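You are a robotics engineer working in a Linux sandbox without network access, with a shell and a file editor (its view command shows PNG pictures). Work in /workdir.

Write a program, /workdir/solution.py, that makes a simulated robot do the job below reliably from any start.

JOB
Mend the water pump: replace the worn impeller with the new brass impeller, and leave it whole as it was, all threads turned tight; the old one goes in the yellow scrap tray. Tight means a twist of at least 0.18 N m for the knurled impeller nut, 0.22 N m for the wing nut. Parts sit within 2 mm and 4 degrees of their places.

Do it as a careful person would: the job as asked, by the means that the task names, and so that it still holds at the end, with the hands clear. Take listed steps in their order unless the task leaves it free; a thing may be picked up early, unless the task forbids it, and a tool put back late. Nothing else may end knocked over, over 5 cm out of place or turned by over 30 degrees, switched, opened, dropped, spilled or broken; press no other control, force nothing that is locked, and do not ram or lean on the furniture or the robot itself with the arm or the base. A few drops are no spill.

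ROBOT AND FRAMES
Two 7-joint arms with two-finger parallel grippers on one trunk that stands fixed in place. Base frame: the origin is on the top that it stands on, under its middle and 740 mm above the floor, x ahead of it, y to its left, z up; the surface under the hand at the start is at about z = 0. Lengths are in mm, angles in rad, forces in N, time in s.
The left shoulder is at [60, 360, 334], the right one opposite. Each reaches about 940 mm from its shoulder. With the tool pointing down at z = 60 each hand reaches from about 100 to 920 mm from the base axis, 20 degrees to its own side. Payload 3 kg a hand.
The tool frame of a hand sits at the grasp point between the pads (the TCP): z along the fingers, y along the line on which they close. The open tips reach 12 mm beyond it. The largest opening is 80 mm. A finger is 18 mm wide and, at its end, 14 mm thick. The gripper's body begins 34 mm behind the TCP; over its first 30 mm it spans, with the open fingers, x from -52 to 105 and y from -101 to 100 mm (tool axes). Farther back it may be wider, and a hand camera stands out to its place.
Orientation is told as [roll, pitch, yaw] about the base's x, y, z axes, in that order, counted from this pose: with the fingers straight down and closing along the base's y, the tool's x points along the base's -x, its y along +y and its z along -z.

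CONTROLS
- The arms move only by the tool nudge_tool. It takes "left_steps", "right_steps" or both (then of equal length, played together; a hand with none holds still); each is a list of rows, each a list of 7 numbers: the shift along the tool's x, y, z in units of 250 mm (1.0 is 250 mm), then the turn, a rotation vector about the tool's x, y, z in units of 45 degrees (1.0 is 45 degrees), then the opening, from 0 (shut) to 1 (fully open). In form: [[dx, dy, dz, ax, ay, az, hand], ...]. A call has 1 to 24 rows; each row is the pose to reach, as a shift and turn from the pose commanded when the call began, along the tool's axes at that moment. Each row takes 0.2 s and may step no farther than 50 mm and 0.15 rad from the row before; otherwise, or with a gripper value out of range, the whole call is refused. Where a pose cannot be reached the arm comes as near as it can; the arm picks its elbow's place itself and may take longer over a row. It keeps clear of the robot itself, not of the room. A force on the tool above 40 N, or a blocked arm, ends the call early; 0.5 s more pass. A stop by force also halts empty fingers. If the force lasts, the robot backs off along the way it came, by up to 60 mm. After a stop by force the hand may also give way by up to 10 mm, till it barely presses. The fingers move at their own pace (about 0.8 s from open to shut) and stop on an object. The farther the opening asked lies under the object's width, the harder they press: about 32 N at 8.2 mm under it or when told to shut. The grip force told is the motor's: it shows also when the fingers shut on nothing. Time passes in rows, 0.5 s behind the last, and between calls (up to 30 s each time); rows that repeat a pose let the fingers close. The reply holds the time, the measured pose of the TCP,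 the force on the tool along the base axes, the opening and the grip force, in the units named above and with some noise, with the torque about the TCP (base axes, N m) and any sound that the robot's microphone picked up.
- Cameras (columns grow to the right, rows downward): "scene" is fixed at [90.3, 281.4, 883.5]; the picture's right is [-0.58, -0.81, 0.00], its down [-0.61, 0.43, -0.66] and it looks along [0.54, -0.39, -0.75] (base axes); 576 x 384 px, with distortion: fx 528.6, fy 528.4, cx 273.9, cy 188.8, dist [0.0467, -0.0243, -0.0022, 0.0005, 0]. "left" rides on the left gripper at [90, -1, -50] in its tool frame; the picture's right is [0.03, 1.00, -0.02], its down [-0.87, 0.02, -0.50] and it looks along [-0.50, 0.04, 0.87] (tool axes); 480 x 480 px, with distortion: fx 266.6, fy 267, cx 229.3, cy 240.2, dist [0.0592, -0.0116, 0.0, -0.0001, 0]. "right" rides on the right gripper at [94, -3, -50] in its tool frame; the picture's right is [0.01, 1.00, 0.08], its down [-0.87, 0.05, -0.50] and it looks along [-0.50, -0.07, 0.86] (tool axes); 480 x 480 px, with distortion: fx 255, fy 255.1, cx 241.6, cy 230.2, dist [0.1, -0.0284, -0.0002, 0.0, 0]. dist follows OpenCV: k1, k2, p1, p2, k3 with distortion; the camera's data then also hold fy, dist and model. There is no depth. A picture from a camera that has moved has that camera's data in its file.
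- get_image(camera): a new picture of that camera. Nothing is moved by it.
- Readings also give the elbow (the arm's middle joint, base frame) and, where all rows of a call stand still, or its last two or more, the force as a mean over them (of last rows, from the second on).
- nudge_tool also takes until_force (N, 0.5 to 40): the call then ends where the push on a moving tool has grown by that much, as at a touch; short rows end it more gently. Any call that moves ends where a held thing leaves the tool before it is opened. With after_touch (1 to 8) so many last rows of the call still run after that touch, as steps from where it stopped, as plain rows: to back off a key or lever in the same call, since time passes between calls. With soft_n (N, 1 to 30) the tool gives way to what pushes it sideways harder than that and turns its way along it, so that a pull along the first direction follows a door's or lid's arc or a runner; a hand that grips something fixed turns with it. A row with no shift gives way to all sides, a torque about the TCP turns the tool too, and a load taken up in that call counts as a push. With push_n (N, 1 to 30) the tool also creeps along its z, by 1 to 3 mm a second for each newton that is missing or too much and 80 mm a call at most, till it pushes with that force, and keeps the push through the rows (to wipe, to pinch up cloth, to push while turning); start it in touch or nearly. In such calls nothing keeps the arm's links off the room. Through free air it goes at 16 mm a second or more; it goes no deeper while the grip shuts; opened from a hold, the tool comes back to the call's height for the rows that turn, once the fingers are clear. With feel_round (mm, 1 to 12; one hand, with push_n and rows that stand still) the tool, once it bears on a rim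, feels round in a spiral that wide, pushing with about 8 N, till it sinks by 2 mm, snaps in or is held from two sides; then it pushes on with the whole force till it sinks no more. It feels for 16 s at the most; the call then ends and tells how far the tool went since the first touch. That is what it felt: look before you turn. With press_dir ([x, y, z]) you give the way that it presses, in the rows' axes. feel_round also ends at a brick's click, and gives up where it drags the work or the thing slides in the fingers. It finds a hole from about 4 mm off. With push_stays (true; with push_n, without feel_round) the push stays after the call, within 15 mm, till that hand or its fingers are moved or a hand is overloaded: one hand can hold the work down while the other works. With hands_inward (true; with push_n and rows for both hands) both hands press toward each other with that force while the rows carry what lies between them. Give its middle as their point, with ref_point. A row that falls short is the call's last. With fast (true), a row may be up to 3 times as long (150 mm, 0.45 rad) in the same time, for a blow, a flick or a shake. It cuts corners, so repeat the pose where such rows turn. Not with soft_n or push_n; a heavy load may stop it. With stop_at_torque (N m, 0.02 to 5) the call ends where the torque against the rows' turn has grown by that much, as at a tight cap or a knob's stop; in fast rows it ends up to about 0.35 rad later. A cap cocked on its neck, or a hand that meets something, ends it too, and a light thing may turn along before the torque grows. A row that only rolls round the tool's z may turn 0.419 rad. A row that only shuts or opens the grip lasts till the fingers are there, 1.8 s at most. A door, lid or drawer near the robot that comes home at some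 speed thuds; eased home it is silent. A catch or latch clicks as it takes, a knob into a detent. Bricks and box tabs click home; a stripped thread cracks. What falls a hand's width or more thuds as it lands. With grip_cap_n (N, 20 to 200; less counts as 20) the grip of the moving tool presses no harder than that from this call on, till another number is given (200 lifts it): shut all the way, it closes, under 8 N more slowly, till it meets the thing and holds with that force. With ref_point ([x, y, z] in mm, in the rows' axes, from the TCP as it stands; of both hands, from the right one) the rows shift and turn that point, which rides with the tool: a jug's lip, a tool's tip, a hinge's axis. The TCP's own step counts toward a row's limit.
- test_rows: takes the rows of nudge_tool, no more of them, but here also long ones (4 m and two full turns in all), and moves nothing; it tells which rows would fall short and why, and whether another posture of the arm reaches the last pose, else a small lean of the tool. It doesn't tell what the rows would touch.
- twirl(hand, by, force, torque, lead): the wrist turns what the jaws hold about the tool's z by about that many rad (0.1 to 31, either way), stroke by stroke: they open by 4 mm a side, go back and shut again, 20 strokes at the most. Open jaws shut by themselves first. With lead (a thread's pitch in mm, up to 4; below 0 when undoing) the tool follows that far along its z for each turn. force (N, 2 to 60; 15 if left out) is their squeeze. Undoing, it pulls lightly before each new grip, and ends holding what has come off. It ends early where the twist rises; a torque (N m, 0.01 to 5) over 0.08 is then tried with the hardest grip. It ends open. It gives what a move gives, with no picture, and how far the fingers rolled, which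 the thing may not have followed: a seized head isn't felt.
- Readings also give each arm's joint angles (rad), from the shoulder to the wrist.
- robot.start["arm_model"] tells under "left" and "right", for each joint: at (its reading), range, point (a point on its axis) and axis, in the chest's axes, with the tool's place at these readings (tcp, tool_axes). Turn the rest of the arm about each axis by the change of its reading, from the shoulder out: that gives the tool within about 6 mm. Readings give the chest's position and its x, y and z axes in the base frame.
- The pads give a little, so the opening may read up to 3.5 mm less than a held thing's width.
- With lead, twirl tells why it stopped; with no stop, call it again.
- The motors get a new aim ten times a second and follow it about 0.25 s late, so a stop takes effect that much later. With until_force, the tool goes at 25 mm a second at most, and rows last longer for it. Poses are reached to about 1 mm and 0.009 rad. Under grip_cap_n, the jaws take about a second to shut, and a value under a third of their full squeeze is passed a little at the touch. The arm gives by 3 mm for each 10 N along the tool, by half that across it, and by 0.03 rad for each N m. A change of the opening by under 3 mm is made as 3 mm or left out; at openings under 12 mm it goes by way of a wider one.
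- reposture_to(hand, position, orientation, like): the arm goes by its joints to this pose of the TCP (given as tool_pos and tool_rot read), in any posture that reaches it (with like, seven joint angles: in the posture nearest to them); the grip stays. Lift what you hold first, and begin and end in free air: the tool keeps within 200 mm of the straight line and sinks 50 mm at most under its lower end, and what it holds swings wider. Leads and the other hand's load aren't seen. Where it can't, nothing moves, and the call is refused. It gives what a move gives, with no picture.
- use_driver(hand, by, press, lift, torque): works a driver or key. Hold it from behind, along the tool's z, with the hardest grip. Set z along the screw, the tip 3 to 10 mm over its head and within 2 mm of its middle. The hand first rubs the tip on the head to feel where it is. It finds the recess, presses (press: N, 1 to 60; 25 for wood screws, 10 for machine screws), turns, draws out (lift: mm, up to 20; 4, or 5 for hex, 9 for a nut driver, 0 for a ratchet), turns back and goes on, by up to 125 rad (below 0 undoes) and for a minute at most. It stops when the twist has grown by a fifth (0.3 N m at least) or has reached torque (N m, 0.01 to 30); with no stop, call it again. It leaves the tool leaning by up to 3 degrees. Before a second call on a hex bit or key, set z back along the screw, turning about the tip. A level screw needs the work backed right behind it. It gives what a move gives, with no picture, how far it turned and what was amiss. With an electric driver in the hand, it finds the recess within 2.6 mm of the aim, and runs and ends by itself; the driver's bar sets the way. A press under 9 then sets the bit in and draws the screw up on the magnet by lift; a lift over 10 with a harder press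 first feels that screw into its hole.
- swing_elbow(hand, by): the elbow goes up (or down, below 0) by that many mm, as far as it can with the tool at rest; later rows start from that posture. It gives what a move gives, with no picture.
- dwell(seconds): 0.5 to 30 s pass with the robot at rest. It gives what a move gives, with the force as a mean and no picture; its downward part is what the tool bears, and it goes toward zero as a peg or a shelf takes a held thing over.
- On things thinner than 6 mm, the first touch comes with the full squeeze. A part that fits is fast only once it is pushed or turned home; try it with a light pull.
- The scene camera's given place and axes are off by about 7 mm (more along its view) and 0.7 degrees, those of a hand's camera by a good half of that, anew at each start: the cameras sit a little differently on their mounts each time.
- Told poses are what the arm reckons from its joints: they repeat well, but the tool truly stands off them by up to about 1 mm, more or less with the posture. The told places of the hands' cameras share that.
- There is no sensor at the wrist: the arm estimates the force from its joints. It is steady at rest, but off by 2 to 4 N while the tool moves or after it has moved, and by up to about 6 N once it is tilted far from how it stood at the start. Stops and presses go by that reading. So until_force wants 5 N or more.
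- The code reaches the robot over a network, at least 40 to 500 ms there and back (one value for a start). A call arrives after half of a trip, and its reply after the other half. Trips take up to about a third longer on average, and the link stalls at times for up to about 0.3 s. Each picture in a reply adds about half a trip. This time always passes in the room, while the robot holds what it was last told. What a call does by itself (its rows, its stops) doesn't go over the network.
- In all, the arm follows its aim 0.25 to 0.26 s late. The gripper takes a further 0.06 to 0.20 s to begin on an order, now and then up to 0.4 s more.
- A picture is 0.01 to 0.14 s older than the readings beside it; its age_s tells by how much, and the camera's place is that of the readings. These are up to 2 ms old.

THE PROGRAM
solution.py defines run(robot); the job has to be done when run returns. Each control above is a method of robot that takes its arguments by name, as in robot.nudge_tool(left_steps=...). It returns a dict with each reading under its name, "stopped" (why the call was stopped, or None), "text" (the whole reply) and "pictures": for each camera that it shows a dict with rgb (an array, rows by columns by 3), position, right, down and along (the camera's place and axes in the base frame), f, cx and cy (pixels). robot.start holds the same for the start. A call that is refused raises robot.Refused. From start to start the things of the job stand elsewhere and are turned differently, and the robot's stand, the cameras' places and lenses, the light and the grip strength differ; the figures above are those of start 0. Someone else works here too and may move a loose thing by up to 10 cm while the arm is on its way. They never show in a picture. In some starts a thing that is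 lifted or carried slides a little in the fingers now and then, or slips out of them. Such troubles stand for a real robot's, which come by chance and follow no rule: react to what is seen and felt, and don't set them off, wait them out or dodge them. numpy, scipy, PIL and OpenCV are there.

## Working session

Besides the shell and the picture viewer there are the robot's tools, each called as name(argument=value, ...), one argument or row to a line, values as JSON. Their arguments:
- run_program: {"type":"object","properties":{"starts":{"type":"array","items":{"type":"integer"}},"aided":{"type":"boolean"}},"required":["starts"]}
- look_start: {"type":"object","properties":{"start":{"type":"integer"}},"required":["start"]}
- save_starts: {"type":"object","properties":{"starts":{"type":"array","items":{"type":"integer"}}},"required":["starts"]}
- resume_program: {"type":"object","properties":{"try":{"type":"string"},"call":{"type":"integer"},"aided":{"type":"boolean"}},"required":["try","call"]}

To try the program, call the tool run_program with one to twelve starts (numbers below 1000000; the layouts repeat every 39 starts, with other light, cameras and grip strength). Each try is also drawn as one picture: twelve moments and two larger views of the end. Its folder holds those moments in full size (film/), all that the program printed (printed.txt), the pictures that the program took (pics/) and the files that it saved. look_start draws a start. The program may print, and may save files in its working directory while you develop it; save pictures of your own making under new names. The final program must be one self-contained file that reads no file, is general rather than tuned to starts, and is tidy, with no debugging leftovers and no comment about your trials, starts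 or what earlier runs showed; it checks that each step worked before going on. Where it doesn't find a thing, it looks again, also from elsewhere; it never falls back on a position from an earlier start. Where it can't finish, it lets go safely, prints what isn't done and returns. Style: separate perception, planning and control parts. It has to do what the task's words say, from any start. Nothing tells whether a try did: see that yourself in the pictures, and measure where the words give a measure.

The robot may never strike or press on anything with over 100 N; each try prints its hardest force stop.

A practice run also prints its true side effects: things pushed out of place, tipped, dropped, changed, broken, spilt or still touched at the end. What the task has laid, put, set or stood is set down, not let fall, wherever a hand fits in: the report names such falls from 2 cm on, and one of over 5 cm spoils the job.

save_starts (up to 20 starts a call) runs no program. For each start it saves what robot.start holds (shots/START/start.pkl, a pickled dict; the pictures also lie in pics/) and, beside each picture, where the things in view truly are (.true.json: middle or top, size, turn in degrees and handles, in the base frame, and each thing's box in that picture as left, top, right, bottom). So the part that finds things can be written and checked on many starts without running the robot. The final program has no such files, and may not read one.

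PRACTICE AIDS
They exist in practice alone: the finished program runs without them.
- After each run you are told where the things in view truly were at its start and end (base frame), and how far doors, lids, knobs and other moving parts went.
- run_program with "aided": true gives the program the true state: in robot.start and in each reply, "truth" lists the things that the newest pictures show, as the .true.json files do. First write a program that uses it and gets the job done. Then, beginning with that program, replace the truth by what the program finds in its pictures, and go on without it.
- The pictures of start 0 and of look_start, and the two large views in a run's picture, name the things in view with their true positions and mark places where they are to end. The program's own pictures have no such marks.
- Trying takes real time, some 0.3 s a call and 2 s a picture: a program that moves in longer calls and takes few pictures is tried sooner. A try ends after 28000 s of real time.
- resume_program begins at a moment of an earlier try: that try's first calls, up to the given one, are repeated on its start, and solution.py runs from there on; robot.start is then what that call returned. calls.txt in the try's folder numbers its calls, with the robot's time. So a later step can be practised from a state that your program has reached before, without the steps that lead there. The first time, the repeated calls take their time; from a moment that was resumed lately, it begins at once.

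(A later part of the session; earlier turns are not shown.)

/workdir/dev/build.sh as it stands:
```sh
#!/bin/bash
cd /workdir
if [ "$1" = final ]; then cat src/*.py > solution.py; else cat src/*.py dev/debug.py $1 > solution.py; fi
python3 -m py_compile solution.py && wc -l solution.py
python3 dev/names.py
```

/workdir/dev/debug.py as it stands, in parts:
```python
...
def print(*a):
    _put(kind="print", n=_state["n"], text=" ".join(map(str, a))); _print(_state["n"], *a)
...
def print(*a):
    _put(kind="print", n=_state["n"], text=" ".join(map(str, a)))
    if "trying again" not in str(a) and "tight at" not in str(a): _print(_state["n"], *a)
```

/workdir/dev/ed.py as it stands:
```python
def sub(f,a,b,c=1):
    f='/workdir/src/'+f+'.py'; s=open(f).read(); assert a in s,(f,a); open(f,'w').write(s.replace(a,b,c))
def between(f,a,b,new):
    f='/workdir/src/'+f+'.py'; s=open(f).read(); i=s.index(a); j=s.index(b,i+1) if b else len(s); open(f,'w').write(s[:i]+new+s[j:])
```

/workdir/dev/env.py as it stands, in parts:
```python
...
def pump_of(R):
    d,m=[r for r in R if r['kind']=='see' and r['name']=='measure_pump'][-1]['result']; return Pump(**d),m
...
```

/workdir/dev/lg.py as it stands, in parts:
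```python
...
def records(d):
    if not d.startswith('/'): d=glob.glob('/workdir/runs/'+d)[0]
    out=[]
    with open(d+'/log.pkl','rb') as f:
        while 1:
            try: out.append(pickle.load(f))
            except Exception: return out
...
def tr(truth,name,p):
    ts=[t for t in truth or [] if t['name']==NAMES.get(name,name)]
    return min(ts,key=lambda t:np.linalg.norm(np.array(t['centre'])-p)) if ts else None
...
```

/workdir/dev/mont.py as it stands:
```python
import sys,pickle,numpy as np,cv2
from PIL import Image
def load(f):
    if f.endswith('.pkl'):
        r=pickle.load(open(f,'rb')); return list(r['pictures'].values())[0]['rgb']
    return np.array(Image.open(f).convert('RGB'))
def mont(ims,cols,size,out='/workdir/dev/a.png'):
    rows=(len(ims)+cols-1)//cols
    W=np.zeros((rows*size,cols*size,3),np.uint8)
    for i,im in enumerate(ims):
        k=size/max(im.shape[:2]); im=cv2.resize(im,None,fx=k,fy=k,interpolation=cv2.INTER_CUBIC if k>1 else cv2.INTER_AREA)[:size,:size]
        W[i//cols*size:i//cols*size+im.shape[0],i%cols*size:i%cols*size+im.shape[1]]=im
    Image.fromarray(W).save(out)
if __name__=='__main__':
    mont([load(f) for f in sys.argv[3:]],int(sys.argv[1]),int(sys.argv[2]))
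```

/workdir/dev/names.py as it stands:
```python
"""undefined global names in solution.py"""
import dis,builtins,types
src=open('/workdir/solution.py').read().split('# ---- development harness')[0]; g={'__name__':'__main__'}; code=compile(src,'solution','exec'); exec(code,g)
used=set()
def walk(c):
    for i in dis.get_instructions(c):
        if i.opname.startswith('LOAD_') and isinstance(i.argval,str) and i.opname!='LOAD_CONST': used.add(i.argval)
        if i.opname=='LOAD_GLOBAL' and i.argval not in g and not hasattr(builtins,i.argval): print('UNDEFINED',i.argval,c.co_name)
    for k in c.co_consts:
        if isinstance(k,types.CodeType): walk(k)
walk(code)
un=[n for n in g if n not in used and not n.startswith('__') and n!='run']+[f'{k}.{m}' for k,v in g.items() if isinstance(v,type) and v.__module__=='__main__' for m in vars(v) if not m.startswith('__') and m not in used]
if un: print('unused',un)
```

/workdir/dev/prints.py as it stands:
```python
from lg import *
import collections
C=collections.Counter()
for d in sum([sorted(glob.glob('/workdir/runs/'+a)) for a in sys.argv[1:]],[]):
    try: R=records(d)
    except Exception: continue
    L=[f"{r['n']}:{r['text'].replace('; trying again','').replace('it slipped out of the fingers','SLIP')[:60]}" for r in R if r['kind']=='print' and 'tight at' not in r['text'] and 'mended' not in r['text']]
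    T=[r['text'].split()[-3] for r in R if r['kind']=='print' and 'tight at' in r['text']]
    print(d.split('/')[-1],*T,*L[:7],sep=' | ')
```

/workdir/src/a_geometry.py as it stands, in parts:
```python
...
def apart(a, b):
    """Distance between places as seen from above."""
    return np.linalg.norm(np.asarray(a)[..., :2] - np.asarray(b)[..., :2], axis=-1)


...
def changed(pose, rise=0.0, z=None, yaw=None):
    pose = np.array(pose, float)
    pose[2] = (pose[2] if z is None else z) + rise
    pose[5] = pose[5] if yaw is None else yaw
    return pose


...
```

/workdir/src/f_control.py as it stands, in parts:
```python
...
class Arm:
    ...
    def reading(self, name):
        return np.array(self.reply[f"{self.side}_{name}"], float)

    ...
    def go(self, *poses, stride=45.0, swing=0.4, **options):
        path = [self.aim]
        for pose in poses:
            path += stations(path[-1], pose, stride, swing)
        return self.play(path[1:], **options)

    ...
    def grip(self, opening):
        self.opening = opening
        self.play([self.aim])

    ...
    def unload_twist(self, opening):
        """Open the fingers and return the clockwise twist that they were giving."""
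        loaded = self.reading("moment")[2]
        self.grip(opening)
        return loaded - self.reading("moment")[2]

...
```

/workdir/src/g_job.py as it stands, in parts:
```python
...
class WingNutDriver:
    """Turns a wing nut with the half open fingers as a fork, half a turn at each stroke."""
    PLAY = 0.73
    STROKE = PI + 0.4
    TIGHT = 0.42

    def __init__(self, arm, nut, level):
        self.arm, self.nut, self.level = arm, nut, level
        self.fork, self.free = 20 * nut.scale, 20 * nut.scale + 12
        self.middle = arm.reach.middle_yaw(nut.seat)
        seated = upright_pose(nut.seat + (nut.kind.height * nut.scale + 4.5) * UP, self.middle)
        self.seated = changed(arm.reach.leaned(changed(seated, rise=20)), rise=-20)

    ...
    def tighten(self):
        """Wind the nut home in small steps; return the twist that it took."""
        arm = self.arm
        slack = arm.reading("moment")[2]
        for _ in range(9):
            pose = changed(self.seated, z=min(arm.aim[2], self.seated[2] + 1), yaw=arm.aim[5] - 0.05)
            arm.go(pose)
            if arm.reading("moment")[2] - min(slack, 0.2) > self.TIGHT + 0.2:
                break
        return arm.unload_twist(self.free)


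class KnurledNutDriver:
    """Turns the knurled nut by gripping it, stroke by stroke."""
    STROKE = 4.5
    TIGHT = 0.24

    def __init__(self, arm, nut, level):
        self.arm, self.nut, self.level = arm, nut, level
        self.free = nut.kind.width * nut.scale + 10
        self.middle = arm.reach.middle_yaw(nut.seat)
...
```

```bash
cd /workdir/dev; cat > tight3.py <<'E'
from env import *
for d in sorted(sum([glob.glob('/workdir/runs/'+p) for p in sys.argv[1:]],[])):
    C=[r for r in records(d) if r['kind']=='call' and r['name']!='get_image']; o=[]
    pump,_=pump_of(records(d))
    for r in C:
        s=r['side']; p=np.array(r['rep'][s+'_tool_pos']) if s else None
        if 'screw_down' in r['stack'] and apart(p,pump.position)<10 and 'engage' not in r['stack']:
            t=tr(r['rep'].get('truth'),'knurled nut',p); g=r['rep'][s+'_finger_force']; M=r['rep'][s+'_moment'][2]
            if r['stack'][-1]=='grip' and g<5: o[-1]+='>%.2f'%M
            elif r['stack'][-1]!='grip' and g>5: o.append('%s n%s %.2f'%('T' if 'tighten' in r['stack'] else 'S!' if r['rep']['stopped'] else 'S',t and int(t['yaw']),M)); G=g
    k=[i for i,x in enumerate(o) if x[0]=='T']
    if k: print(d[-11:],'g%d'%G,' | '.join(o[k[0]-2:]))
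E
python3 tight3.py '040*' '042*'
```

```text
/040_start0 g31 S n-30 0.52>0.17 | S! n-30 0.52 | T n-30 0.49>0.33 | T n-30 0.18>0.17 | T n-30 0.16>0.06 | T n-30 0.58>0.19 | T n-30 0.34>0.15 | T n-31 0.38>0.23 | T n-30 0.04>0.13 | S n-31 0.52>0.19 | S n-31 0.39>0.19 | T n-31 0.43>0.15 | T n-31 0.31>0.13 | T n-31 0.14>0.19 | T n-31 0.45>0.16
/040_start2 g28 S n-127 0.05>0.01 | S! n90 0.14 | T n90 0.40>0.15 | T n90 0.14>0.08 | T n89 0.33>0.02
040_start23 g38 S n-92 -0.16>-0.13 | S! n80 0.04 | T n80 0.31>-0.07 | T n80 0.00>-0.15 | T n80 -0.04>-0.09 | T n80 0.48>-0.09
040_start26 g30 S n123 -0.14>-0.11 | S! n91 0.03 | T n91 0.04>-0.20 | T n91 0.05>-0.12 | T n91 -0.24>-0.12 | T n91 0.31>-0.21
040_start27 g34 S n106 0.12>0.10 | S n106 -0.01>-0.04 | T n106 0.07>0.06 | T n106 0.38>0.00 | T n105 0.22>0.08 | T n105 0.04>-0.02 | T n105 -0.20>-0.06 | T n105 0.60>-0.06
040_start28 g43 S n23 0.17>0.13 | S! n-49 0.28 | T n-49 0.40>0.16 | T n-49 0.10>0.22 | T n-52 0.88>0.20
040_start31 g38 S n171 -0.16>-0.01 | S! n164 0.18 | T n164 0.39>-0.03 | T n164 0.23>0.02 | T n164 -0.33>-0.06 | T n164 0.52>0.10
040_start34 g37 S n7 -0.15>0.05 | S! n2 0.21 | T n2 0.30>0.02 | T n2 0.12>-0.08 | T n2 0.17>0.05 | T n2 0.64>0.01
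040_start35 g37 S n-146 -0.30>-0.12 | S! n-146 -0.09 | T n-146 0.26>-0.13 | T n-146 -0.01>-0.07 | T n-146 0.24>-0.14
040_start36 g35 S n155 0.11>0.24 | S! n-72 0.29 | T n-72 0.66>0.16 | T n-72 0.38>0.04
040_start37 g40 S n-21 0.07>0.10 | S! n-86 0.38 | T n-87 0.49>0.18 | T n-87 0.41>0.24 | T n-87 0.48>0.14
/042_start1 g42 S n45 0.00>0.02 | S! n3 0.19 | T n3 0.33>-0.03 | T n3 0.27>-0.03
42_start110 g37 S n-1 0.01>0.04 | S! n-85 0.11 | T n-85 0.34>-0.08 | T n-85 0.19>0.03 | T n-85 0.00>0.05 | T n-86 0.43>-0.03
042_start17 g35 S n-62 -0.01>0.13 | S! n-71 0.14 | T n-71 0.49>0.09 | T n-71 0.21>0.06 | T n-71 0.12>0.07 | T n-71 0.44>0.01
042_start25 g43 S n52 0.00>0.01 | S! n-52 0.23 | T n-52 0.45>0.00 | T n-52 -0.26>-0.30 | T n-52 0.03>-0.02 | T n-52 0.51>0.00
042_start29 g42 S n-40 0.03>0.01 | S! n-58 0.13 | T n-58 0.33>0.03 | T n-58 0.23>0.05 | T n-58 0.32>-0.12
042_start32 g33 S n-99 -0.06>-0.12 | S! n-172 0.21 | T n-172 0.27>-0.03 | T n-172 0.08>-0.08 | T n-172 -0.10>-0.11 | T n-172 0.15>-0.13
042_start38 g40 S n138 -0.24>-0.23 | S! n114 0.21 | T n114 0.14>-0.01 | T n114 0.06>-0.07 | T n114 0.15>-0.12 | T n113 0.27>-0.09
/042_start5 g35 S n-85 -0.06>-0.05 | S! n87 -0.15 | T n87 0.20>-0.04 | T n87 0.02>-0.05 | T n87 0.48>-0.06
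042_start71 g31 S n145 -0.05>0.03 | S! n52 0.06 | T n52 0.05>-0.08 | T n52 -0.01>-0.03 | T n50 0.40>0.00 | T n50 0.29>-0.07
/042_start9 g42 S n-172 0.07>-0.25 | S! n-173 0.39 | T n-173 0.39>0.03 | T n-173 0.17>-0.10
```

```bash
cd /workdir/dev; cat > e1.py <<'E'
from ed import *
between('g_job','        slack = arm.reading("moment")[2]','class KnurledNutDriver','''        for _ in range(15):
            height = min(arm.aim[2], self.seated[2] + 1)
            arm.go(changed(self.seated, z=height, yaw=arm.aim[5] - 0.035))
            if arm.reading("moment")[2] > self.TIGHT + 0.27:
                return arm.unload_twist(self.free)
        arm.grip(self.free)
        return 0.0


''')
sub('g_job','TIGHT = 0.42','TIGHT = 0.4')
E
python3 e1.py; cat x_drop.py; ./build.sh dev/x_drop.py
```

```text
def _exp(self):
    rng=np.random.default_rng(int(abs(self.robot.start['left_tool_pos'][0])*10)+int(self.robot.start['pictures']['left']['f']*100))
    done=set(); carry=Repair.carry
    def dropping(self,part,goal,clear):
        if part.name in done: return carry(self,part,goal,clear)
        done.add(part.name); arm=self.arm
        share=rng.choice([rng.uniform(0,.15),rng.uniform(.7,1),rng.uniform(.8,1)]) if part.kind.thread else rng.choice([rng.uniform(0,.06),rng.uniform(.8,1)])
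        p=changed(arm.aim,z=self.level+max(0,self.hold.position[2]-25)); p[:2]+=share*(goal.position[:2]-p[:2])
        if share>.6 and part.kind.thread: p[3:5]=rng.normal(size=2)*.3
        arm.travel(arm.reach.leaned(p),p[2])
        arm.grip(arm.width+8); _print(part.name[:6],'drop at %.2f'%share)
        raise Setback('dropped')
    Repair.carry=dropping
    self.pursue(self.survey,tries=3)
    for part in (*self.wing_nuts,self.cover,self.nut):
        try: self.pursue(self.park,part,tries=9); _print('  ok')
        except GiveUp as e:
            print('  FAIL',e); self.recover()
            if part is self.cover: return
    self.pursue(self.scrap,self.worn,tries=9)
    self.look(self.plan.pump.position,420,0)
Repair.run=_exp
1918 solution.py
```

run_program(
  starts=[38,3,6,13,23,27,30,34],
  aided=true,
)

```text
start 38: the program ran to its end; ended at 2841 s after 1208 calls; force stops 1, the hardest at 40 N; side effects: wp old was dropped, not set down; picture: runs/043_start38/film.png
truly, at the start (base frame, mm): new brass impeller middle [388.0, -126.0, 12.0], turned -49.0 degrees; pump inlet cover middle [643.0, -246.0, 166.0], turned 175.0 degrees; knurled impeller nut middle [643.0, -246.0, 166.0], turned -73.0 degrees; wing nut middle [713.0, -252.0, 162.0], turned -69.0 degrees; wing nut middle [572.0, -240.0, 163.0], turned 141.0 degrees; pan top [336.0, -287.0, 2.0], turned 173.0 degrees; leaflet middle [698.0, -473.0, 132.0], turned 162.0 degrees; yellow scrap tray middle [336.0, -287.0, 12.0], turned 173.0 degrees
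truly, at the end (base frame, mm): new brass impeller middle [388.0, -126.0, 12.0], turned -50.0 degrees; pump inlet cover middle [533.0, -86.0, 22.0], turned 175.0 degrees; knurled impeller nut middle [492.0, -300.0, 9.0], turned 5.0 degrees; wing nut middle [469.0, -206.0, 6.0], turned 100.0 degrees; wing nut middle [733.0, -95.0, 8.0], turned 90.0 degrees; worn impeller middle [359.0, -284.0, 16.0], turned 163.0 degrees; pan top [336.0, -287.0, 2.0], turned 173.0 degrees; leaflet middle [698.0, -474.0, 132.0], turned 162.0 degrees; yellow scrap tray middle [336.0, -287.0, 12.0], turned 173.0 degrees
first  drop at 0.75
394   FAIL it did not come right
second drop at 0.92
  ok
cover drop at 0.91
  ok
knurle drop at 0.77
1121   FAIL the hand cannot get at the knurled nut
worn i drop at 0.95

start 3: the program ran to its end; ended at 1967 s after 911 calls; force stops 0; side effects: wp old was dropped, not set down; picture: runs/043_start3/film.png
truly, at the start (base frame, mm): new brass impeller middle [769.0, 87.0, 6.0], turned -75.0 degrees; pump inlet cover middle [719.0, -71.0, 158.0], turned -168.0 degrees; knurled impeller nut middle [719.0, -71.0, 159.0], turned -59.0 degrees; wing nut middle [787.0, -56.0, 156.0], turned 120.0 degrees; wing nut middle [651.0, -86.0, 155.0], turned -167.0 degrees; pan top [434.0, -82.0, -4.0], turned 149.0 degrees; leaflet middle [798.0, -276.0, 119.0], turned -174.0 degrees; yellow scrap tray middle [434.0, -82.0, 7.0], turned 149.0 degrees
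truly, at the end (base frame, mm): new brass impeller middle [769.0, 87.0, 6.0], turned -75.0 degrees; pump inlet cover middle [460.0, -271.0, 17.0], turned -167.0 degrees; knurled impeller nut middle [483.0, -121.0, 8.0], turned -75.0 degrees; wing nut middle [452.0, -20.0, 6.0], turned 169.0 degrees; wing nut middle [554.0, -57.0, 0.0], turned 58.0 degrees; worn impeller middle [435.0, -84.0, 10.0], turned 121.0 degrees; pan top [435.0, -84.0, -4.0], turned 149.0 degrees; leaflet middle [798.0, -276.0, 119.0], turned -174.0 degrees; yellow scrap tray middle [435.0, -84.0, 7.0], turned 149.0 degrees
first  drop at 0.81
300   FAIL the first wing nut was not found
second drop at 0.15
499   FAIL the second wing nut was not found
cover drop at 0.01
  ok
knurle drop at 0.05
787   FAIL the hand cannot get at the knurled nut
worn i drop at 0.02

start 6: the program ran to its end; ended at 2711 s after 1061 calls; force stops 0; side effects: wp old was dropped, not set down; picture: runs/043_start6/film.png
truly, at the start (base frame, mm): new brass impeller middle [457.0, 12.0, 7.0], turned 57.0 degrees; pump inlet cover middle [705.0, -71.0, 172.0], turned -173.0 degrees; knurled impeller nut middle [705.0, -71.0, 173.0], turned 7.0 degrees; wing nut middle [781.0, -62.0, 170.0], turned -42.0 degrees; wing nut middle [630.0, -80.0, 168.0], turned -173.0 degrees; pan top [418.0, -178.0, -4.0], turned -173.0 degrees
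truly, at the end (base frame, mm): new brass impeller middle [462.0, 11.0, 7.0], turned 53.0 degrees; pump inlet cover middle [452.0, -329.0, 18.0], turned 2.0 degrees; knurled impeller nut middle [361.0, 58.0, 2.0], turned -79.0 degrees; wing nut middle [534.0, -78.0, -1.0], turned 123.0 degrees; wing nut middle [593.0, 75.0, 3.0], turned -1.0 degrees; worn impeller middle [391.0, -152.0, 23.0], turned -111.0 degrees; pan top [418.0, -179.0, -4.0], turned -173.0 degrees; leaflet middle [813.0, -331.0, 130.0], turned -168.0 degrees; yellow scrap tray middle [418.0, -179.0, 6.0], turned -173.0 degrees
first  drop at 0.08
  ok
second drop at 0.80
544   FAIL it did not come right
cover drop at 0.89
  ok
knurle drop at 0.73
  ok
worn i drop at 0.05
1061 CRASH GiveUp('the worn impeller was not found') ['scrap:1772', 'transfer:1728', 'find:1620', 'hunt:1615']

start 13: the program ran to its end; ended at 2204 s after 828 calls; force stops 0; side effects: wp cover on the floor; wp wing0 on the floor; picture: runs/043_start13/film.png
truly, at the start (base frame, mm): new brass impeller middle [661.0, 7.0, 6.0], turned -18.0 degrees; pump inlet cover middle [681.0, -153.0, 170.0], turned -178.0 degrees; knurled impeller nut middle [681.0, -153.0, 170.0], turned -178.0 degrees; wing nut middle [757.0, -151.0, 166.0], turned -178.0 degrees; wing nut middle [606.0, -155.0, 167.0], turned 114.0 degrees; pan top [398.0, -169.0, -5.0], turned -165.0 degrees; leaflet middle [606.0, -432.0, 134.0], turned -179.0 degrees; yellow scrap tray middle [398.0, -169.0, 6.0], turned -165.0 degrees
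truly, at the end (base frame, mm): new brass impeller middle [661.0, 7.0, 6.0], turned -18.0 degrees; pump inlet cover middle [858.0, -54.0, -723.0], turned -123.0 degrees; knurled impeller nut middle [681.0, -153.0, 170.0], turned -178.0 degrees; wing nut middle [1984.0, 167.0, -741.0], turned 24.0 degrees; wing nut middle [522.0, -82.0, 2.0], turned 1.0 degrees; worn impeller middle [681.0, -153.0, 144.0], turned -178.0 degrees; pan top [399.0, -170.0, -5.0], turned -165.0 degrees; yellow scrap tray middle [399.0, -170.0, 6.0], turned -165.0 degrees
first  drop at 0.86
446   FAIL it did not come right
second drop at 0.02
  ok
cover drop at 0.06
826   FAIL the cover was not found

start 23: the program ran to its end; ended at 2296 s after 922 calls; force stops 0; side effects: wp old was dropped, not set down; picture: runs/043_start23/film.png
truly, at the start (base frame, mm): new brass impeller middle [577.0, 289.0, 3.0], turned 83.0 degrees; pump inlet cover middle [768.0, 231.0, 152.0], turned -150.0 degrees; knurled impeller nut middle [768.0, 231.0, 151.0], turned -150.0 degrees; wing nut middle [827.0, 265.0, 149.0], turned -95.0 degrees; wing nut middle [709.0, 197.0, 149.0], turned -161.0 degrees; pan top [616.0, 116.0, -6.0], turned -65.0 degrees
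truly, at the end (base frame, mm): new brass impeller middle [577.0, 289.0, 3.0], turned 83.0 degrees; pump inlet cover middle [427.0, 162.0, 14.0], turned -150.0 degrees; knurled impeller nut middle [701.0, 380.0, 0.0], turned 173.0 degrees; wing nut middle [449.0, 26.0, 0.0], turned -83.0 degrees; wing nut middle [784.0, 415.0, 0.0], turned 114.0 degrees; worn impeller middle [616.0, 116.0, 7.0], turned -91.0 degrees; pan top [616.0, 116.0, -6.0], turned -65.0 degrees; yellow scrap tray middle [616.0, 116.0, 5.0], turned -65.0 degrees
first  drop at 0.13
  ok
second drop at 0.10
  ok
cover drop at 0.81
  ok
knurle drop at 0.05
  ok
worn i drop at 0.97

start 27: the program ran to its end; ended at 1622 s after 552 calls; force stops 0; side effects: none; picture: runs/043_start27/film.png
truly, at the start (base frame, mm): new brass impeller middle [565.0, 377.0, 4.0], turned 121.0 degrees; pump inlet cover middle [754.0, 374.0, 150.0], turned -144.0 degrees; knurled impeller nut middle [754.0, 374.0, 150.0], turned -144.0 degrees; wing nut middle [808.0, 414.0, 148.0], turned 175.0 degrees; wing nut middle [700.0, 334.0, 147.0], turned 9.0 degrees; pan top [506.0, 223.0, -6.0], turned -128.0 degrees
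truly, at the end (base frame, mm): new brass impeller middle [565.0, 377.0, 4.0], turned 121.0 degrees; pump inlet cover middle [742.0, 384.0, 169.0], turned -148.0 degrees; knurled impeller nut middle [754.0, 374.0, 150.0], turned -144.0 degrees; wing nut middle [664.0, 214.0, 0.0], turned -53.0 degrees; wing nut middle [509.0, 66.0, 0.0], turned 158.0 degrees; worn impeller middle [754.0, 374.0, 127.0], turned -144.0 degrees; pan top [506.0, 223.0, -6.0], turned -128.0 degrees; yellow scrap tray middle [506.0, 223.0, 5.0], turned -128.0 degrees; leaflet middle [870.0, 112.0, 132.0], turned -145.0 degrees
first  drop at 0.05
  ok
second drop at 0.79
  ok
cover drop at 0.03
550   FAIL the cover was not found

start 30: the program ran to its end; ended at 1700 s after 799 calls; force stops 0; side effects: wp old was dropped, not set down; picture: runs/043_start30/film.png
truly, at the start (base frame, mm): new brass impeller middle [553.0, 308.0, 13.0], turned -23.0 degrees; pump inlet cover middle [768.0, 289.0, 167.0], turned -149.0 degrees; knurled impeller nut middle [768.0, 289.0, 168.0], turned 74.0 degrees; wing nut middle [829.0, 325.0, 164.0], turned 29.0 degrees; wing nut middle [708.0, 252.0, 162.0], turned -149.0 degrees; pan top [531.0, 109.0, 3.0], turned -157.0 degrees; yellow scrap tray middle [531.0, 109.0, 13.0], turned -157.0 degrees
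truly, at the end (base frame, mm): new brass impeller middle [553.0, 308.0, 13.0], turned -23.0 degrees; pump inlet cover middle [408.0, 239.0, 23.0], turned -148.0 degrees; knurled impeller nut middle [596.0, -55.0, 9.0], turned 83.0 degrees; wing nut middle [623.0, 379.0, 9.0], turned -24.0 degrees; wing nut middle [779.0, 469.0, 9.0], turned -30.0 degrees; worn impeller middle [531.0, 106.0, 17.0], turned -120.0 degrees; pan top [531.0, 109.0, 3.0], turned -157.0 degrees
first  drop at 0.95
  ok
second drop at 0.71
  ok
cover drop at 0.04
  ok
knurle drop at 0.99
  ok
worn i drop at 0.90

start 34: the program ran to its end; ended at 952 s after 402 calls; force stops 0; side effects: wp cover on the floor; picture: runs/043_start34/film.png
truly, at the start (base frame, mm): new brass impeller middle [521.0, 56.0, 9.0], turned -33.0 degrees; pump inlet cover middle [725.0, -21.0, 176.0], turned -171.0 degrees; knurled impeller nut middle [725.0, -21.0, 178.0], turned 79.0 degrees; wing nut middle [801.0, -10.0, 172.0], turned -171.0 degrees; wing nut middle [649.0, -33.0, 172.0], turned -171.0 degrees; pan top [432.0, -129.0, -2.0], turned -154.0 degrees; leaflet middle [815.0, -252.0, 136.0], turned -173.0 degrees
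truly, at the end (base frame, mm): new brass impeller middle [521.0, 56.0, 9.0], turned -33.0 degrees; pump inlet cover middle [455.0, 1292.0, -711.0], turned 138.0 degrees; knurled impeller nut middle [725.0, -21.0, 178.0], turned 78.0 degrees; wing nut middle [674.0, 170.0, 2.0], turned 125.0 degrees; wing nut middle [445.0, -272.0, 5.0], turned 105.0 degrees; worn impeller middle [725.0, -21.0, 150.0], turned -171.0 degrees; pan top [432.0, -129.0, -2.0], turned -154.0 degrees; yellow scrap tray middle [432.0, -129.0, 8.0], turned -154.0 degrees
first  drop at 0.94
  ok
second drop at 0.11
  ok
cover drop at 0.06
400   FAIL the cover was not found
```

```bash
cd /workdir/dev; python3 prints.py '043*' | cut -c1-700; python3 lg.py 043_start38 stop | grep "limit" | cut -c1-300; for s in 38 6 13; do echo == $s; python3 lg.py 043_start$s 70 560 | grep "inspect lying\|bring_out/seize/grip\|put_aside/release/grip\|put_aside/lower" | grep -v "nut 0.[012]" | cut -c1-190 | head -24; done
```

```text
043_start13 | 92:dropped | 127:SLIP | 446:  FAIL it did not come right | 550:dropped | 662:SLIP | 669:SLIP | 746:dropped
043_start23 | 176:dropped | 292:dropped | 370:dropped | 568:dropped | 599:the knurled nut does not come away | 627:the fingers missed the knurled nut | 862:dropped
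043_start27 | 90:dropped | 263:the fingers missed the first wing nut | 414:dropped | 478:dropped | 550:  FAIL the cover was not found
043_start3 | 153:dropped | 300:  FAIL the first wing nut was not found | 363:dropped | 499:  FAIL the second wing nut was not found | 521:dropped | 697:dropped | 717:the hand cannot get at the knurled nut
043_start30 | 141:dropped | 174:SLIP | 286:dropped | 444:dropped | 615:dropped | 744:dropped
043_start34 | 177:dropped | 301:dropped | 364:dropped | 400:  FAIL the cover was not found
043_start38 | 99:dropped | 134:SLIP | 394:  FAIL it did not come right | 469:dropped | 570:SLIP | 640:SLIP | 683:the arm met something
043_start6 | 126:dropped | 257:dropped | 287:the fingers missed the second wing nut | 317:SLIP | 422:SLIP | 544:  FAIL it did not come right | 569:dropped
352 t841 park/bring_out/lower [303.9 -91.   10.1] 0.000 -0.021 1.557 F[-0. -1.  1.] Mz-0.06 w48.8 g0  stopped in row 23 (right hand): the force on the tool passed its limit at 40 N (the readings are from after the stop)
== 38
125 SEE inspect lying first wing nut 0.58 [271.6 -78.2   6.3] rise -144.7 err [ 0.1  0.8 -0.6] dyaw -0.9 tilt 95/90
132 t290 bring_out/seize/grip [264.8 -89.   10. ] 0.000 -0.023 1.023 F[-1.  0.  0.] Mz-0.11 w37.1 g40  
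160 SEE inspect lying first wing nut 0.54 [274.7 -74.7   9.7] rise -141.3 err [-1.   0.3 -0.4] dyaw 2.5 tilt 119/123
167 t370 bring_out/seize/grip [266.7 -61.   12.4] -0.001 0.848 2.103 F[-1. -2.  1.] Mz0.18 w38.3 g40  
174 t391 bring_out/put_aside/lower [663.2 -76.2  20. ] -0.001 -0.401 -2.880 F[-2. -0.  2.] Mz0.02 w38.3 g40 HELD [-0.9 -0.6 11.2] tilt 51 stopped in row 13 (right hand): TOUCH
175 t392 put_aside/release/grip [662.1 -76.2  20.1] -0.001 -0.401 -2.880 F[-1. -0.  1.] Mz0.05 w50.4 g0 HELD [-11.1  -1.   21.1] tilt 123 
196 SEE inspect lying first wing nut 0.57 [652.6 -78.3  10.6] rise -140.4 err [-0.2  0.4 -0.1] dyaw -1.1 tilt 123/123
202 t492 bring_out/seize/grip [645.9 -84.8  12.8] 0.000 -0.401 -0.643 F[ 0. -2. -1.] Mz0.03 w29.5 g40  
209 t513 bring_out/put_aside/lower [302.6 -76.1  12.4] 0.002 0.848 1.569 F[ 0. -0.  1.] Mz0.14 w29.5 g40 HELD [8.6 3.6 4.3] tilt 70 stopped in row 12 (right hand): TOUCH
210 t514 put_aside/release/grip [302.6 -76.1  12.4] 0.002 0.848 1.569 F[-0. -0.  1.] Mz0.11 w41.6 g0 HELD [ 9.6  4.5 22.1] tilt 123 
235 SEE inspect lying first wing nut 0.56 [292.8 -91.6  10.9] rise -140.1 err [-0.3 -0.   0.1] dyaw -2.5 tilt 123/123
242 t587 bring_out/seize/grip [298.7 -99.5  10.4] 0.004 -0.023 2.159 F[0. 0. 1.] Mz-0.1 w38.7 g40  
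248 t603 bring_out/put_aside/lower [302.5 -75.9  12.6] -0.002 0.850 1.573 F[ 1. -1.  0.] Mz0.04 w38.7 g40 HELD [-1.4  0.5  5.4] tilt 75 stopped in row 12 (right hand): TOUCH
249 t604 put_aside/release/grip [302.5 -75.9  12.6] -0.002 0.850 1.573 F[ 1. -1.  0.] Mz0.02 w50.8 g0 HELD [ 1.6 -0.4 13.4] tilt 123 
274 SEE inspect lying first wing nut 0.49 [302.2 -78.7   9.2] rise -141.8 err [-0.1 -0.9 -1.1] dyaw -1.0 tilt 120/123
281 t676 bring_out/seize/grip [303.5 -89.   10.3] 0.002 -0.026 1.646 F[-1.  0. -0.] Mz-0.11 w38.7 g40  
284 t685 bring_out/put_aside/lower [302.2 -76.5  13.1] -0.009 0.848 1.557 F[-0. -0. -0.] Mz0.14 w38.7 g40 HELD [-0.8  0.2  5.3] tilt 74 stopped in row 13 (right hand): TOUCH
285 t686 put_aside/release/grip [302.2 -76.5  13. ] -0.009 0.848 1.557 F[-0. -0. -0.] Mz0.12 w50.8 g0 HELD [ 1.6  0.2 13.9] tilt 123 
310 SEE inspect lying first wing nut 0.50 [302.2 -79.5  10.3] rise -140.7 err [-0.  -0.4 -0.5] dyaw -1.1 tilt 123/123
317 t760 bring_out/seize/grip [302.  -89.   10.3] 0.003 -0.023 1.541 F[-1.  1.  1.] Mz0.08 w38.7 g40  
320 t769 bring_out/put_aside/lower [302.7 -76.8  12.5] 0.000 0.846 1.573 F[ 1. -1. -1.] Mz-0.07 w38.7 g40 HELD [ 0.2 -0.3  5.5] tilt 74 stopped in row 12 (right hand): TOUCH
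321 t770 put_aside/release/grip [302.7 -76.8  12.4] 0.000 0.846 1.573 F[ 1. -1. -1.] Mz-0.09 w50.8 g0 HELD [ 2.5 -0.3 14. ] tilt 123 
346 SEE inspect lying first wing nut 0.47 [303.7 -81.6  13.4] rise -137.6 err [ 0.6 -1.2  2.2] dyaw -1.4 tilt 126/123
353 t843 bring_out/seize/grip [303.9 -91.   10.1] 0.000 -0.021 1.557 F[ 0. -1.  1.] Mz-0.1 w38.7 g40  
== 6
149 SEE inspect lying first wing nut 0.56 [579.7 -53.4   2.4] rise -153.0 err [-1.3 -0.1  0.5] dyaw 0.7 tilt 99/90
155 t358 bring_out/seize/grip [569.4 -61.1   4.8] 0.000 -0.148 0.637 F[-0.  1.  0.] Mz0.1 w39.9 g41  
162 t379 bring_out/put_aside/lower [594.6  69.8   9.3] 0.004 0.849 1.834 F[-1. -0.  0.] Mz0.13 w39.9 g40 HELD [-1.2 -0.6  5.1] tilt 33 stopped in row 12 (right hand): TOUCH
163 t380 put_aside/release/grip [594.7  69.8   9.2] 0.004 0.849 1.834 F[-1. -0. -0.] Mz0.15 w51.8 g0 HELD [-8.3  0.3 -0. ] tilt 0 
188 SEE inspect lying first wing nut 0.56 [592.1  75.6  -9.8] rise -165.2 err [-0.9  0.6 -1.4] dyaw -0.4 tilt 0/0
281 SEE inspect lying second wing nut 0.47 [588.3 -36.    2.7] rise -152.7 err [ 0.7 -0.1 -1.1] dyaw -3.7 tilt 115/123
287 t715 bring_out/seize/grip [599.1 -31.3  25.5] 0.003 -0.398 -0.954 F[-3.  1.  4.] Mz0.27 w0.0 g20  
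309 SEE inspect lying second wing nut 0.46 [593.6 -32.4   3.5] rise -151.9 err [-0.1  0.6 -0.3] dyaw -4.0 tilt 115/123
315 t812 bring_out/seize/grip [600.7 -26.8  17.1] 0.003 0.848 1.670 F[-5.  2.  2.] Mz0.31 w11.5 g41  
341 SEE inspect lying second wing nut 0.44 [557.1 -30.1   4.4] rise -150.9 err [-2.6  1.1  0.4] dyaw 2.8 tilt 116/123
347 t918 bring_out/seize/grip [546.5 -24.4   5.7] -0.002 -0.276 0.217 F[ 1.  0. -0.] Mz0.11 w12.9 g41  
354 t938 bring_out/put_aside/lower [525.6 -59.8  16.4] 0.005 0.599 1.840 F[-0. -0. -0.] Mz0.19 w12.2 g41 HELD [-10.1   6.8   8.2] tilt 64 stopped in row 7 (right hand): TOUCH
355 t939 put_aside/release/grip [525.  -60.7  16.4] 0.005 0.597 1.840 F[-0. -0. -1.] Mz0.17 w24.5 g0 HELD [-8.9  7.3 13.8] tilt 90 
377 SEE inspect lying second wing nut 0.52 [523.  -53.6   0.3] rise -155.1 err [-1.5 -0.  -0.1] dyaw 0.7 tilt 92/90
384 t1031 bring_out/seize/grip [515.  -64.6   3.8] 0.000 -0.024 0.968 F[-1.  1. -1.] Mz-0.03 w39.9 g41  
391 t1052 bring_out/put_aside/lower [525.1 -60.1   9.7] -0.005 0.723 1.827 F[-0.  0. -1.] Mz0.35 w39.9 g41 HELD [-3.2  0.1  3.4] tilt 48 stopped in row 13 (right hand): TOUCH
392 t1053 put_aside/release/grip [525.1 -60.1   9.7] -0.005 0.723 1.827 F[-0.  0. -1.] Mz0.33 w51.8 g0 HELD [ 4.8 -1.8 18.6] tilt 123 
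414 SEE inspect lying second wing nut 0.45 [529.2 -66.6   4. ] rise -151.4 err [-0.7 -1.9  0.2] dyaw 1.1 tilt 115/123
420 t1153 bring_out/seize/grip [536.1 -75.1   3.9] 0.002 -0.024 0.890 F[-1.  0. -1.] Mz0.02 w31.5 g41  
445 SEE inspect lying second wing nut 0.62 [ 508.6 -112.4    4.7] rise -150.7 err [-1.1  0.7  0.4] dyaw -0.1 tilt 118/123
452 t1248 bring_out/seize/grip [ 512.  -103.3    3.9] 0.000 -0.021 0.068 F[-1.  0.  0.] Mz0.06 w17.1 g41  
458 t1273 bring_out/put_aside/lower [554.7   9.7  10.7] -0.003 0.471 1.832 F[-1.  1.  0.] Mz0.32 w16.8 g41 HELD [2.2 3.8 4.1] tilt 119 stopped in row 11 (right hand): TOUCH
459 t1274 put_aside/release/grip [554.7   9.7  10.6] -0.003 0.471 1.832 F[-0.  1. -0.] Mz0.33 w29.0 g0 HELD [ 1.   1.5 12.4] tilt 90 
480 SEE inspect lying second wing nut 0.48 [564.9   3.9   1.4] rise -153.9 err [-1.4 -0.4  0.3] dyaw -3.4 tilt 96/90
== 13
118 SEE inspect lying first wing nut 0.48 [490.3  -6.5   3.3] rise -149.9 err [ 1.5 -2.1 -0.2] dyaw -3.3 tilt 119/123
125 t287 bring_out/seize/grip [501.1 -10.2   5.1] -0.002 -0.401 2.765 F[ 0.  4. -2.] Mz0.24 w41.3 g43  
153 SEE inspect lying first wing nut 0.49 [484.9  -3.    3.3] rise -149.9 err [ 1.4 -0.7 -0.2] dyaw 2.8 tilt 119/123
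160 t394 bring_out/seize/grip [495.3  -6.    4.9] 0.000 -0.400 2.859 F[-1.  1.  0.] Mz0.1 w41.3 g43  
167 t415 bring_out/put_aside/lower [481.7 -23.8   8.2] -0.007 0.852 1.829 F[-1.  3. -0.] Mz-0.05 w41.3 g42 HELD [-0.3 -0.1  6.1] tilt 52 stopped in row 13 (right hand): TOUCH
168 t416 put_aside/release/grip [481.7 -23.8   8.1] -0.007 0.852 1.827 F[-0.  3. -1.] Mz-0.06 w53.3 g0 HELD [ 6.   1.1 22.2] tilt 123 
220 SEE inspect lying first wing nut 0.48 [485.4 -35.6   2.9] rise -150.3 err [ 1.  -1.  -1.1] dyaw -0.1 tilt 122/123
227 t580 bring_out/seize/grip [488.4 -46.2   3. ] 0.000 -0.024 1.477 F[-2. -0.  0.] Mz0.0 w40.5 g43  
234 t600 bring_out/put_aside/lower [482.5 -23.7   5.1] -0.002 0.850 1.829 F[-1.  1. -1.] Mz0.03 w40.3 g43 HELD [-1.6  0.8  2.9] tilt 77 stopped in row 13 (right hand): TOUCH
235 t601 put_aside/release/grip [482.1 -24.    5.1] -0.002 0.850 1.829 F[ 0.  1. -1.] Mz0.02 w52.5 g0 HELD [-1.5 -1.8  7.5] tilt 90 
260 SEE inspect lying first wing nut 0.51 [480.5 -18.5  -0.7] rise -153.9 err [ 0.5 -0.6 -0.8] dyaw -1.5 tilt 96/90
267 t697 bring_out/seize/grip [487.5 -30.8   4.8] 0.000 -0.276 1.772 F[-1.  0. -2.] Mz-0.01 w17.9 g43  
270 t706 bring_out/put_aside/lower [482.1 -24.3  17.7] 0.004 0.847 1.841 F[-0.  2. -1.] Mz-0.11 w17.9 g43 HELD [-3.1  0.3  3.6] tilt 116 stopped in row 7 (right hand): TOUCH
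271 t707 put_aside/release/grip [482.1 -24.4  17.7] 0.004 0.847 1.841 F[-0.  2. -2.] Mz-0.11 w30.1 g0 HELD [-47.9 -23.  -24.5] tilt 123 
296 SEE inspect lying first wing nut 0.49 [487.   21.7   3.3] rise -149.9 err [ 1.5 -0.6 -0.9] dyaw -0.2 tilt 123/123
303 t807 bring_out/seize/grip [492.4  31.3   5.2] 0.001 -0.400 -2.447 F[-0.  2. -0.] Mz0.12 w32.2 g42  
310 t829 bring_out/put_aside/lower [482.2 -24.1   5. ] 0.002 0.848 1.834 F[-1.  3. -0.] Mz-0.1 w32.2 g42 HELD [10.   3.5  2.2] tilt 65 stopped in row 13 (right hand): TOUCH
311 t830 put_aside/release/grip [482.3 -24.1   5. ] 0.002 0.848 1.834 F[-0.  3. -0.] Mz-0.09 w44.2 g0 HELD [ 9.7  4.3 21.6] tilt 123 
342 SEE inspect lying first wing nut 0.41 [477.3 -42.9   2.6] rise -150.7 err [ 1.3 -1.8 -0.8] dyaw 0.4 tilt 118/123
349 t944 bring_out/seize/grip [485.6 -51.3   6.2] 0.004 -0.400 3.028 F[-2.  1.  4.] Mz-0.01 w17.3 g43  
356 t964 bring_out/put_aside/lower [481.9 -23.9  16.1] 0.002 0.850 1.836 F[-2.  1. -1.] Mz0.26 w11.4 g43 HELD [ 4.3  5.  11.1] tilt 90 stopped in row 7 (right hand): TOUCH
357 t965 put_aside/release/grip [482.  -23.9  16. ] 0.002 0.850 1.836 F[-2.  1. -1.] Mz0.27 w23.4 g0 HELD [ 8.5 -0.3 36.9] tilt 123 
388 SEE inspect lying first wing nut 0.54 [498.1 -51.1   2.7] rise -150.5 err [-0.3 -1.8 -0.5] dyaw 2.2 tilt 118/123
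395 t1077 bring_out/seize/grip [489.8 -58.7   2.9] 0.000 -0.026 0.735 F[-1.  1. -1.] Mz-0.02 w41.3 g43  
```

```bash
cd /workdir/dev; grep -c "def unrest" ../src/e_planning.py; python3 lg.py 043_start3 150 500 | grep "SEE inspect\|PRINT" | cut -c1-170 | head -40; python3 lg.py 043_start3 363 500 | grep "scan lying" | sort -k8 -n -r | head -6 | cut -c1-170; python3 lg.py 043_start27 478 552 | grep "SEE inspect" | cut -c1-170; python3 lg.py 043_start6 900 1061 | grep "SEE inspect" | grep worn | cut -c1-170
```

```text
0
153 PRINT dropped; trying again
173 SEE inspect on_seat first wing nut 0.09 [650.3 -86.3 149. ] rise 6.1 err [-136.7  -30.3    3.4] dyaw 26.6 tilt 0/0
173 SEE inspect lying first wing nut 0.21 [662.5 -98.4 177. ] rise 34.1 err [-125.5  -33.3   15.9] dyaw 64.6 tilt 119/0
188 SEE inspect standing first wing nut 0.08 [409.8 113.8  -8.4] rise -151.3 err [-137.2  159.8   -1.9] dyaw -3.3 tilt 0/63
188 SEE inspect lying first wing nut 0.18 [403.7  96.3   1.3] rise -141.6 err [-148.5  151.3   -2.6] dyaw -4.0 tilt 90/63
195 SEE inspect on_seat first wing nut 0.12 [650.4 -86.2 150.8] rise 7.9 err [-136.6  -30.2    5.2] dyaw 62.8 tilt 0/0
195 SEE inspect lying first wing nut 0.23 [781.2 -82.9 173.7] rise 30.7 err [ -6.9 -18.1  12.1] dyaw 68.1 tilt 122/0
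207 SEE inspect on_seat first wing nut 0.06 [650.6 -86.3 150.3] rise 7.4 err [-136.4  -30.3    4.7] dyaw -77.4 tilt 0/0
207 SEE inspect lying first wing nut 0.19 [ 733.  -125.4  165.4] rise 22.5 err [-56.7 -61.1   3.8] dyaw 78.9 tilt 123/0
228 SEE inspect standing first wing nut 0.15 [347.8 -85.   -4.5] rise -147.4 err [-199.2  -39.     1.9] dyaw 26.4 tilt 0/63
228 SEE inspect lying first wing nut 0.32 [ 344.5 -114.8   15.5] rise -127.4 err [-197.5  -61.5    6. ] dyaw -70.5 tilt 122/63
240 SEE inspect standing first wing nut 0.16 [394.4  -7.5  -4.5] rise -147.5 err [-152.6   38.5    1.9] dyaw 25.8 tilt 0/63
240 SEE inspect lying first wing nut 0.29 [391.4  -3.8   9.9] rise -133.0 err [-147.3   38.3    1. ] dyaw 32.7 tilt 118/63
252 SEE inspect standing first wing nut 0.23 [ 637.6 -202.2   -8.5] rise -151.5 err [  90.6 -156.2   -2.1] dyaw -35.9 tilt 0/63
252 SEE inspect lying first wing nut 0.31 [ 633.6 -210.7    7.5] rise -135.4 err [  88.  -166.9   -6.6] dyaw -9.5 tilt 166/63
264 SEE inspect standing first wing nut 0.19 [ 592.1 -229.8   -8.6] rise -151.5 err [  45.1 -183.8   -2.1] dyaw 60.8 tilt 0/63
264 SEE inspect lying first wing nut 0.29 [ 594.8 -212.     2.5] rise -140.4 err [  54.6 -171.2   -7.4] dyaw 17.2 tilt 125/63
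285 SEE inspect standing first wing nut 0.11 [206.2  28.7  -8.6] rise -151.6 err [-340.8   74.7   -2.2] dyaw 77.1 tilt 0/63
285 SEE inspect lying first wing nut 0.27 [207.9  44.6   6.3] rise -136.7 err [-329.9   92.8   -2.3] dyaw 71.4 tilt 116/63
300 SEE inspect standing first wing nut 0.14 [223.1 -40.9  -8.5] rise -151.5 err [-323.9    5.1   -2.1] dyaw 77.0 tilt 0/63
300 SEE inspect lying first wing nut 0.24 [220.9 -41.    2.9] rise -140.0 err [-315.9    7.3   -1. ] dyaw 69.0 tilt 90/63
300 PRINT   FAIL the first wing nut was not found
363 PRINT dropped; trying again
383 SEE inspect standing second wing nut 0.22 [536.6 -65.9  -8.5] rise -151.5 err [-10.4 -19.9  -2.1] dyaw 11.8 tilt 0/63
383 SEE inspect lying second wing nut 0.33 [543.7 -62.    5.7] rise -137.2 err [-13.6 -15.1   1.5] dyaw 51.2 tilt 92/63
390 SEE inspect standing second wing nut 0.16 [556.1 -53.9  -8.6] rise -151.5 err [ 9.1 -7.9 -2.1] dyaw 9.5 tilt 0/63
390 SEE inspect lying second wing nut 0.23 [555.5 -47.1  -0.7] rise -143.7 err [ 7.7  8.5 -8.7] dyaw -29.8 tilt 113/63
410 SEE inspect standing second wing nut 0.27 [ 648.9 -208.2   -8.5] rise -151.4 err [ 101.9 -162.2   -2.1] dyaw -27.5 tilt 0/63
410 SEE inspect lying second wing nut 0.30 [ 633.5 -208.9   17.1] rise -125.9 err [  92.9 -169.3    7.9] dyaw 12.8 tilt 120/63
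425 SEE inspect standing second wing nut 0.17 [350.4 -79.5  -4.6] rise -147.5 err [-196.6  -33.5    1.9] dyaw 23.3 tilt 0/63
425 SEE inspect lying second wing nut 0.28 [338.5 -90.5  10.7] rise -132.2 err [-200.8  -49.3    1.6] dyaw 25.2 tilt 119/63
437 SEE inspect on_seat second wing nut 0.07 [786.9 -56.1 162.3] rise 19.3 err [ 67.9  -5.1 -19.3] dyaw -40.6 tilt 0/0
437 SEE inspect lying second wing nut 0.29 [ 708.7 -132.3  156.3] rise 13.3 err [-14.1 -89.6 -40.7] dyaw -54.0 tilt 119/0
461 SEE inspect standing second wing nut 0.15 [400.2   0.7  -4.4] rise -147.4 err [-146.8   46.7    2. ] dyaw 21.3 tilt 0/63
461 SEE inspect lying second wing nut 0.23 [395.8   2.3   9.6] rise -133.3 err [-145.    42.4   -0.4] dyaw 11.6 tilt 125/63
476 SEE inspect standing second wing nut 0.08 [260.4  71.6  -8.6] rise -151.6 err [-286.6  117.6   -2.2] dyaw -22.1 tilt 0/63
476 SEE inspect lying second wing nut 0.16 [238.5  65.2  10.1] rise -132.9 err [-310.5  120.7    2.4] dyaw -23.4 tilt 111/63
499 SEE inspect standing second wing nut 0.18 [ 471.6 -159.8   -4.5] rise -147.5 err [ -75.4 -113.8    1.9] dyaw 22.6 tilt 0/63
499 SEE inspect lying second wing nut 0.24 [ 456.9 -181.     6.8] rise -136.1 err [ -91.7 -124.7    2.9] dyaw -24.9 tilt 89/63
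499 PRINT   FAIL the second wing nut was not found
398 SEE scan lying second wing nut 0.48 [731.9  97.8   5.5] rise -137.4 err [190.4 135.9  -2.6] dyaw 0.6 tilt 113/63
447 SEE scan lying second wing nut 0.42 [629.7 -15.2   2.4] rise -140.5 err [92.6 27.5 -2.2] dyaw 36.4 tilt 93/63
398 SEE scan lying second wing nut 0.38 [ 634.8 -214.4    9.6] rise -133.4 err [  92.2 -174.9   -1.2] dyaw 3.4 tilt 130/63
447 SEE scan lying second wing nut 0.37 [541.8 -41.3   7.8] rise -135.1 err [ 0.9 -2.  -1.4] dyaw 14.4 tilt 120/63
447 SEE scan lying second wing nut 0.37 [537.4 -40.4  -0.6] rise -143.5 err [-1.  -0.1 -2.7] dyaw 19.1 tilt 80/63
447 SEE scan lying second wing nut 0.37 [414.   14.8  -0.3] rise -143.2 err [-132.9   50.4   -4.6] dyaw -33.0 tilt 92/63
496 SEE inspect on_seat cover 0.14 [753.9 373.7 146.5] rise 20.7 err [ 11.9 -10.3   0.7] dyaw 5.2 tilt 0/22
496 SEE inspect lying cover 0.39 [748.6 379.2 148. ] rise 22.2 err [2.7 0.5 1.2] dyaw -2.7 tilt 16/22
523 SEE inspect standing cover 0.09 [601.7 308.  -10.1] rise -136.0 err [-140.3  -76.  -156. ] dyaw -73.9 tilt 0/22
523 SEE inspect lying cover 0.12 [602.1 304.5  -9.2] rise -135.1 err [-144.2  -84.  -156. ] dyaw -77.1 tilt 16/22
535 SEE inspect standing cover 0.07 [573.6 333.  -10.2] rise -136.0 err [-168.4  -51.  -156. ] dyaw 74.5 tilt 0/22
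535 SEE inspect lying cover 0.12 [581.1 315.3  -9.7] rise -135.5 err [-159.8  -74.3 -156.3] dyaw 73.1 tilt 14/22
542 SEE inspect on_seat cover 0.14 [753.7 374.1 142.7] rise 16.9 err [11.7 -9.9 -3.1] dyaw 4.5 tilt 0/22
542 SEE inspect lying cover 0.10 [791.9 386.6 156.9] rise 31.1 err [55.2  1.5 10.4] dyaw -42.9 tilt 13/22
1002 SEE inspect standing worn impeller 0.25 [ 390.2 -149.6   -6.3] rise -135.6 err [ -0.8   2.4 -14.4] dyaw 0.2 tilt 0/17
1002 SEE inspect lying worn impeller 0.29 [ 383.1 -147.2   -2.1] rise -131.5 err [ -4.3   2.1 -10.9] dyaw 7.5 tilt 17/17
1030 SEE inspect standing worn impeller 0.13 [ 380.9 -149.4   -6.3] rise -135.7 err [-10.1   2.6 -14.4] dyaw 20.7 tilt 0/17
1030 SEE inspect lying worn impeller 0.17 [ 378.3 -146.2   -5.1] rise -134.5 err [-10.    2.4 -13.9] dyaw 27.4 tilt 17/17
1061 SEE inspect on_seat worn impeller 0.19 [704.8 -70.3 154.5] rise 25.2 
1061 SEE inspect lying worn impeller 0.23 [710.  -65.5 155. ] rise 25.7 
```

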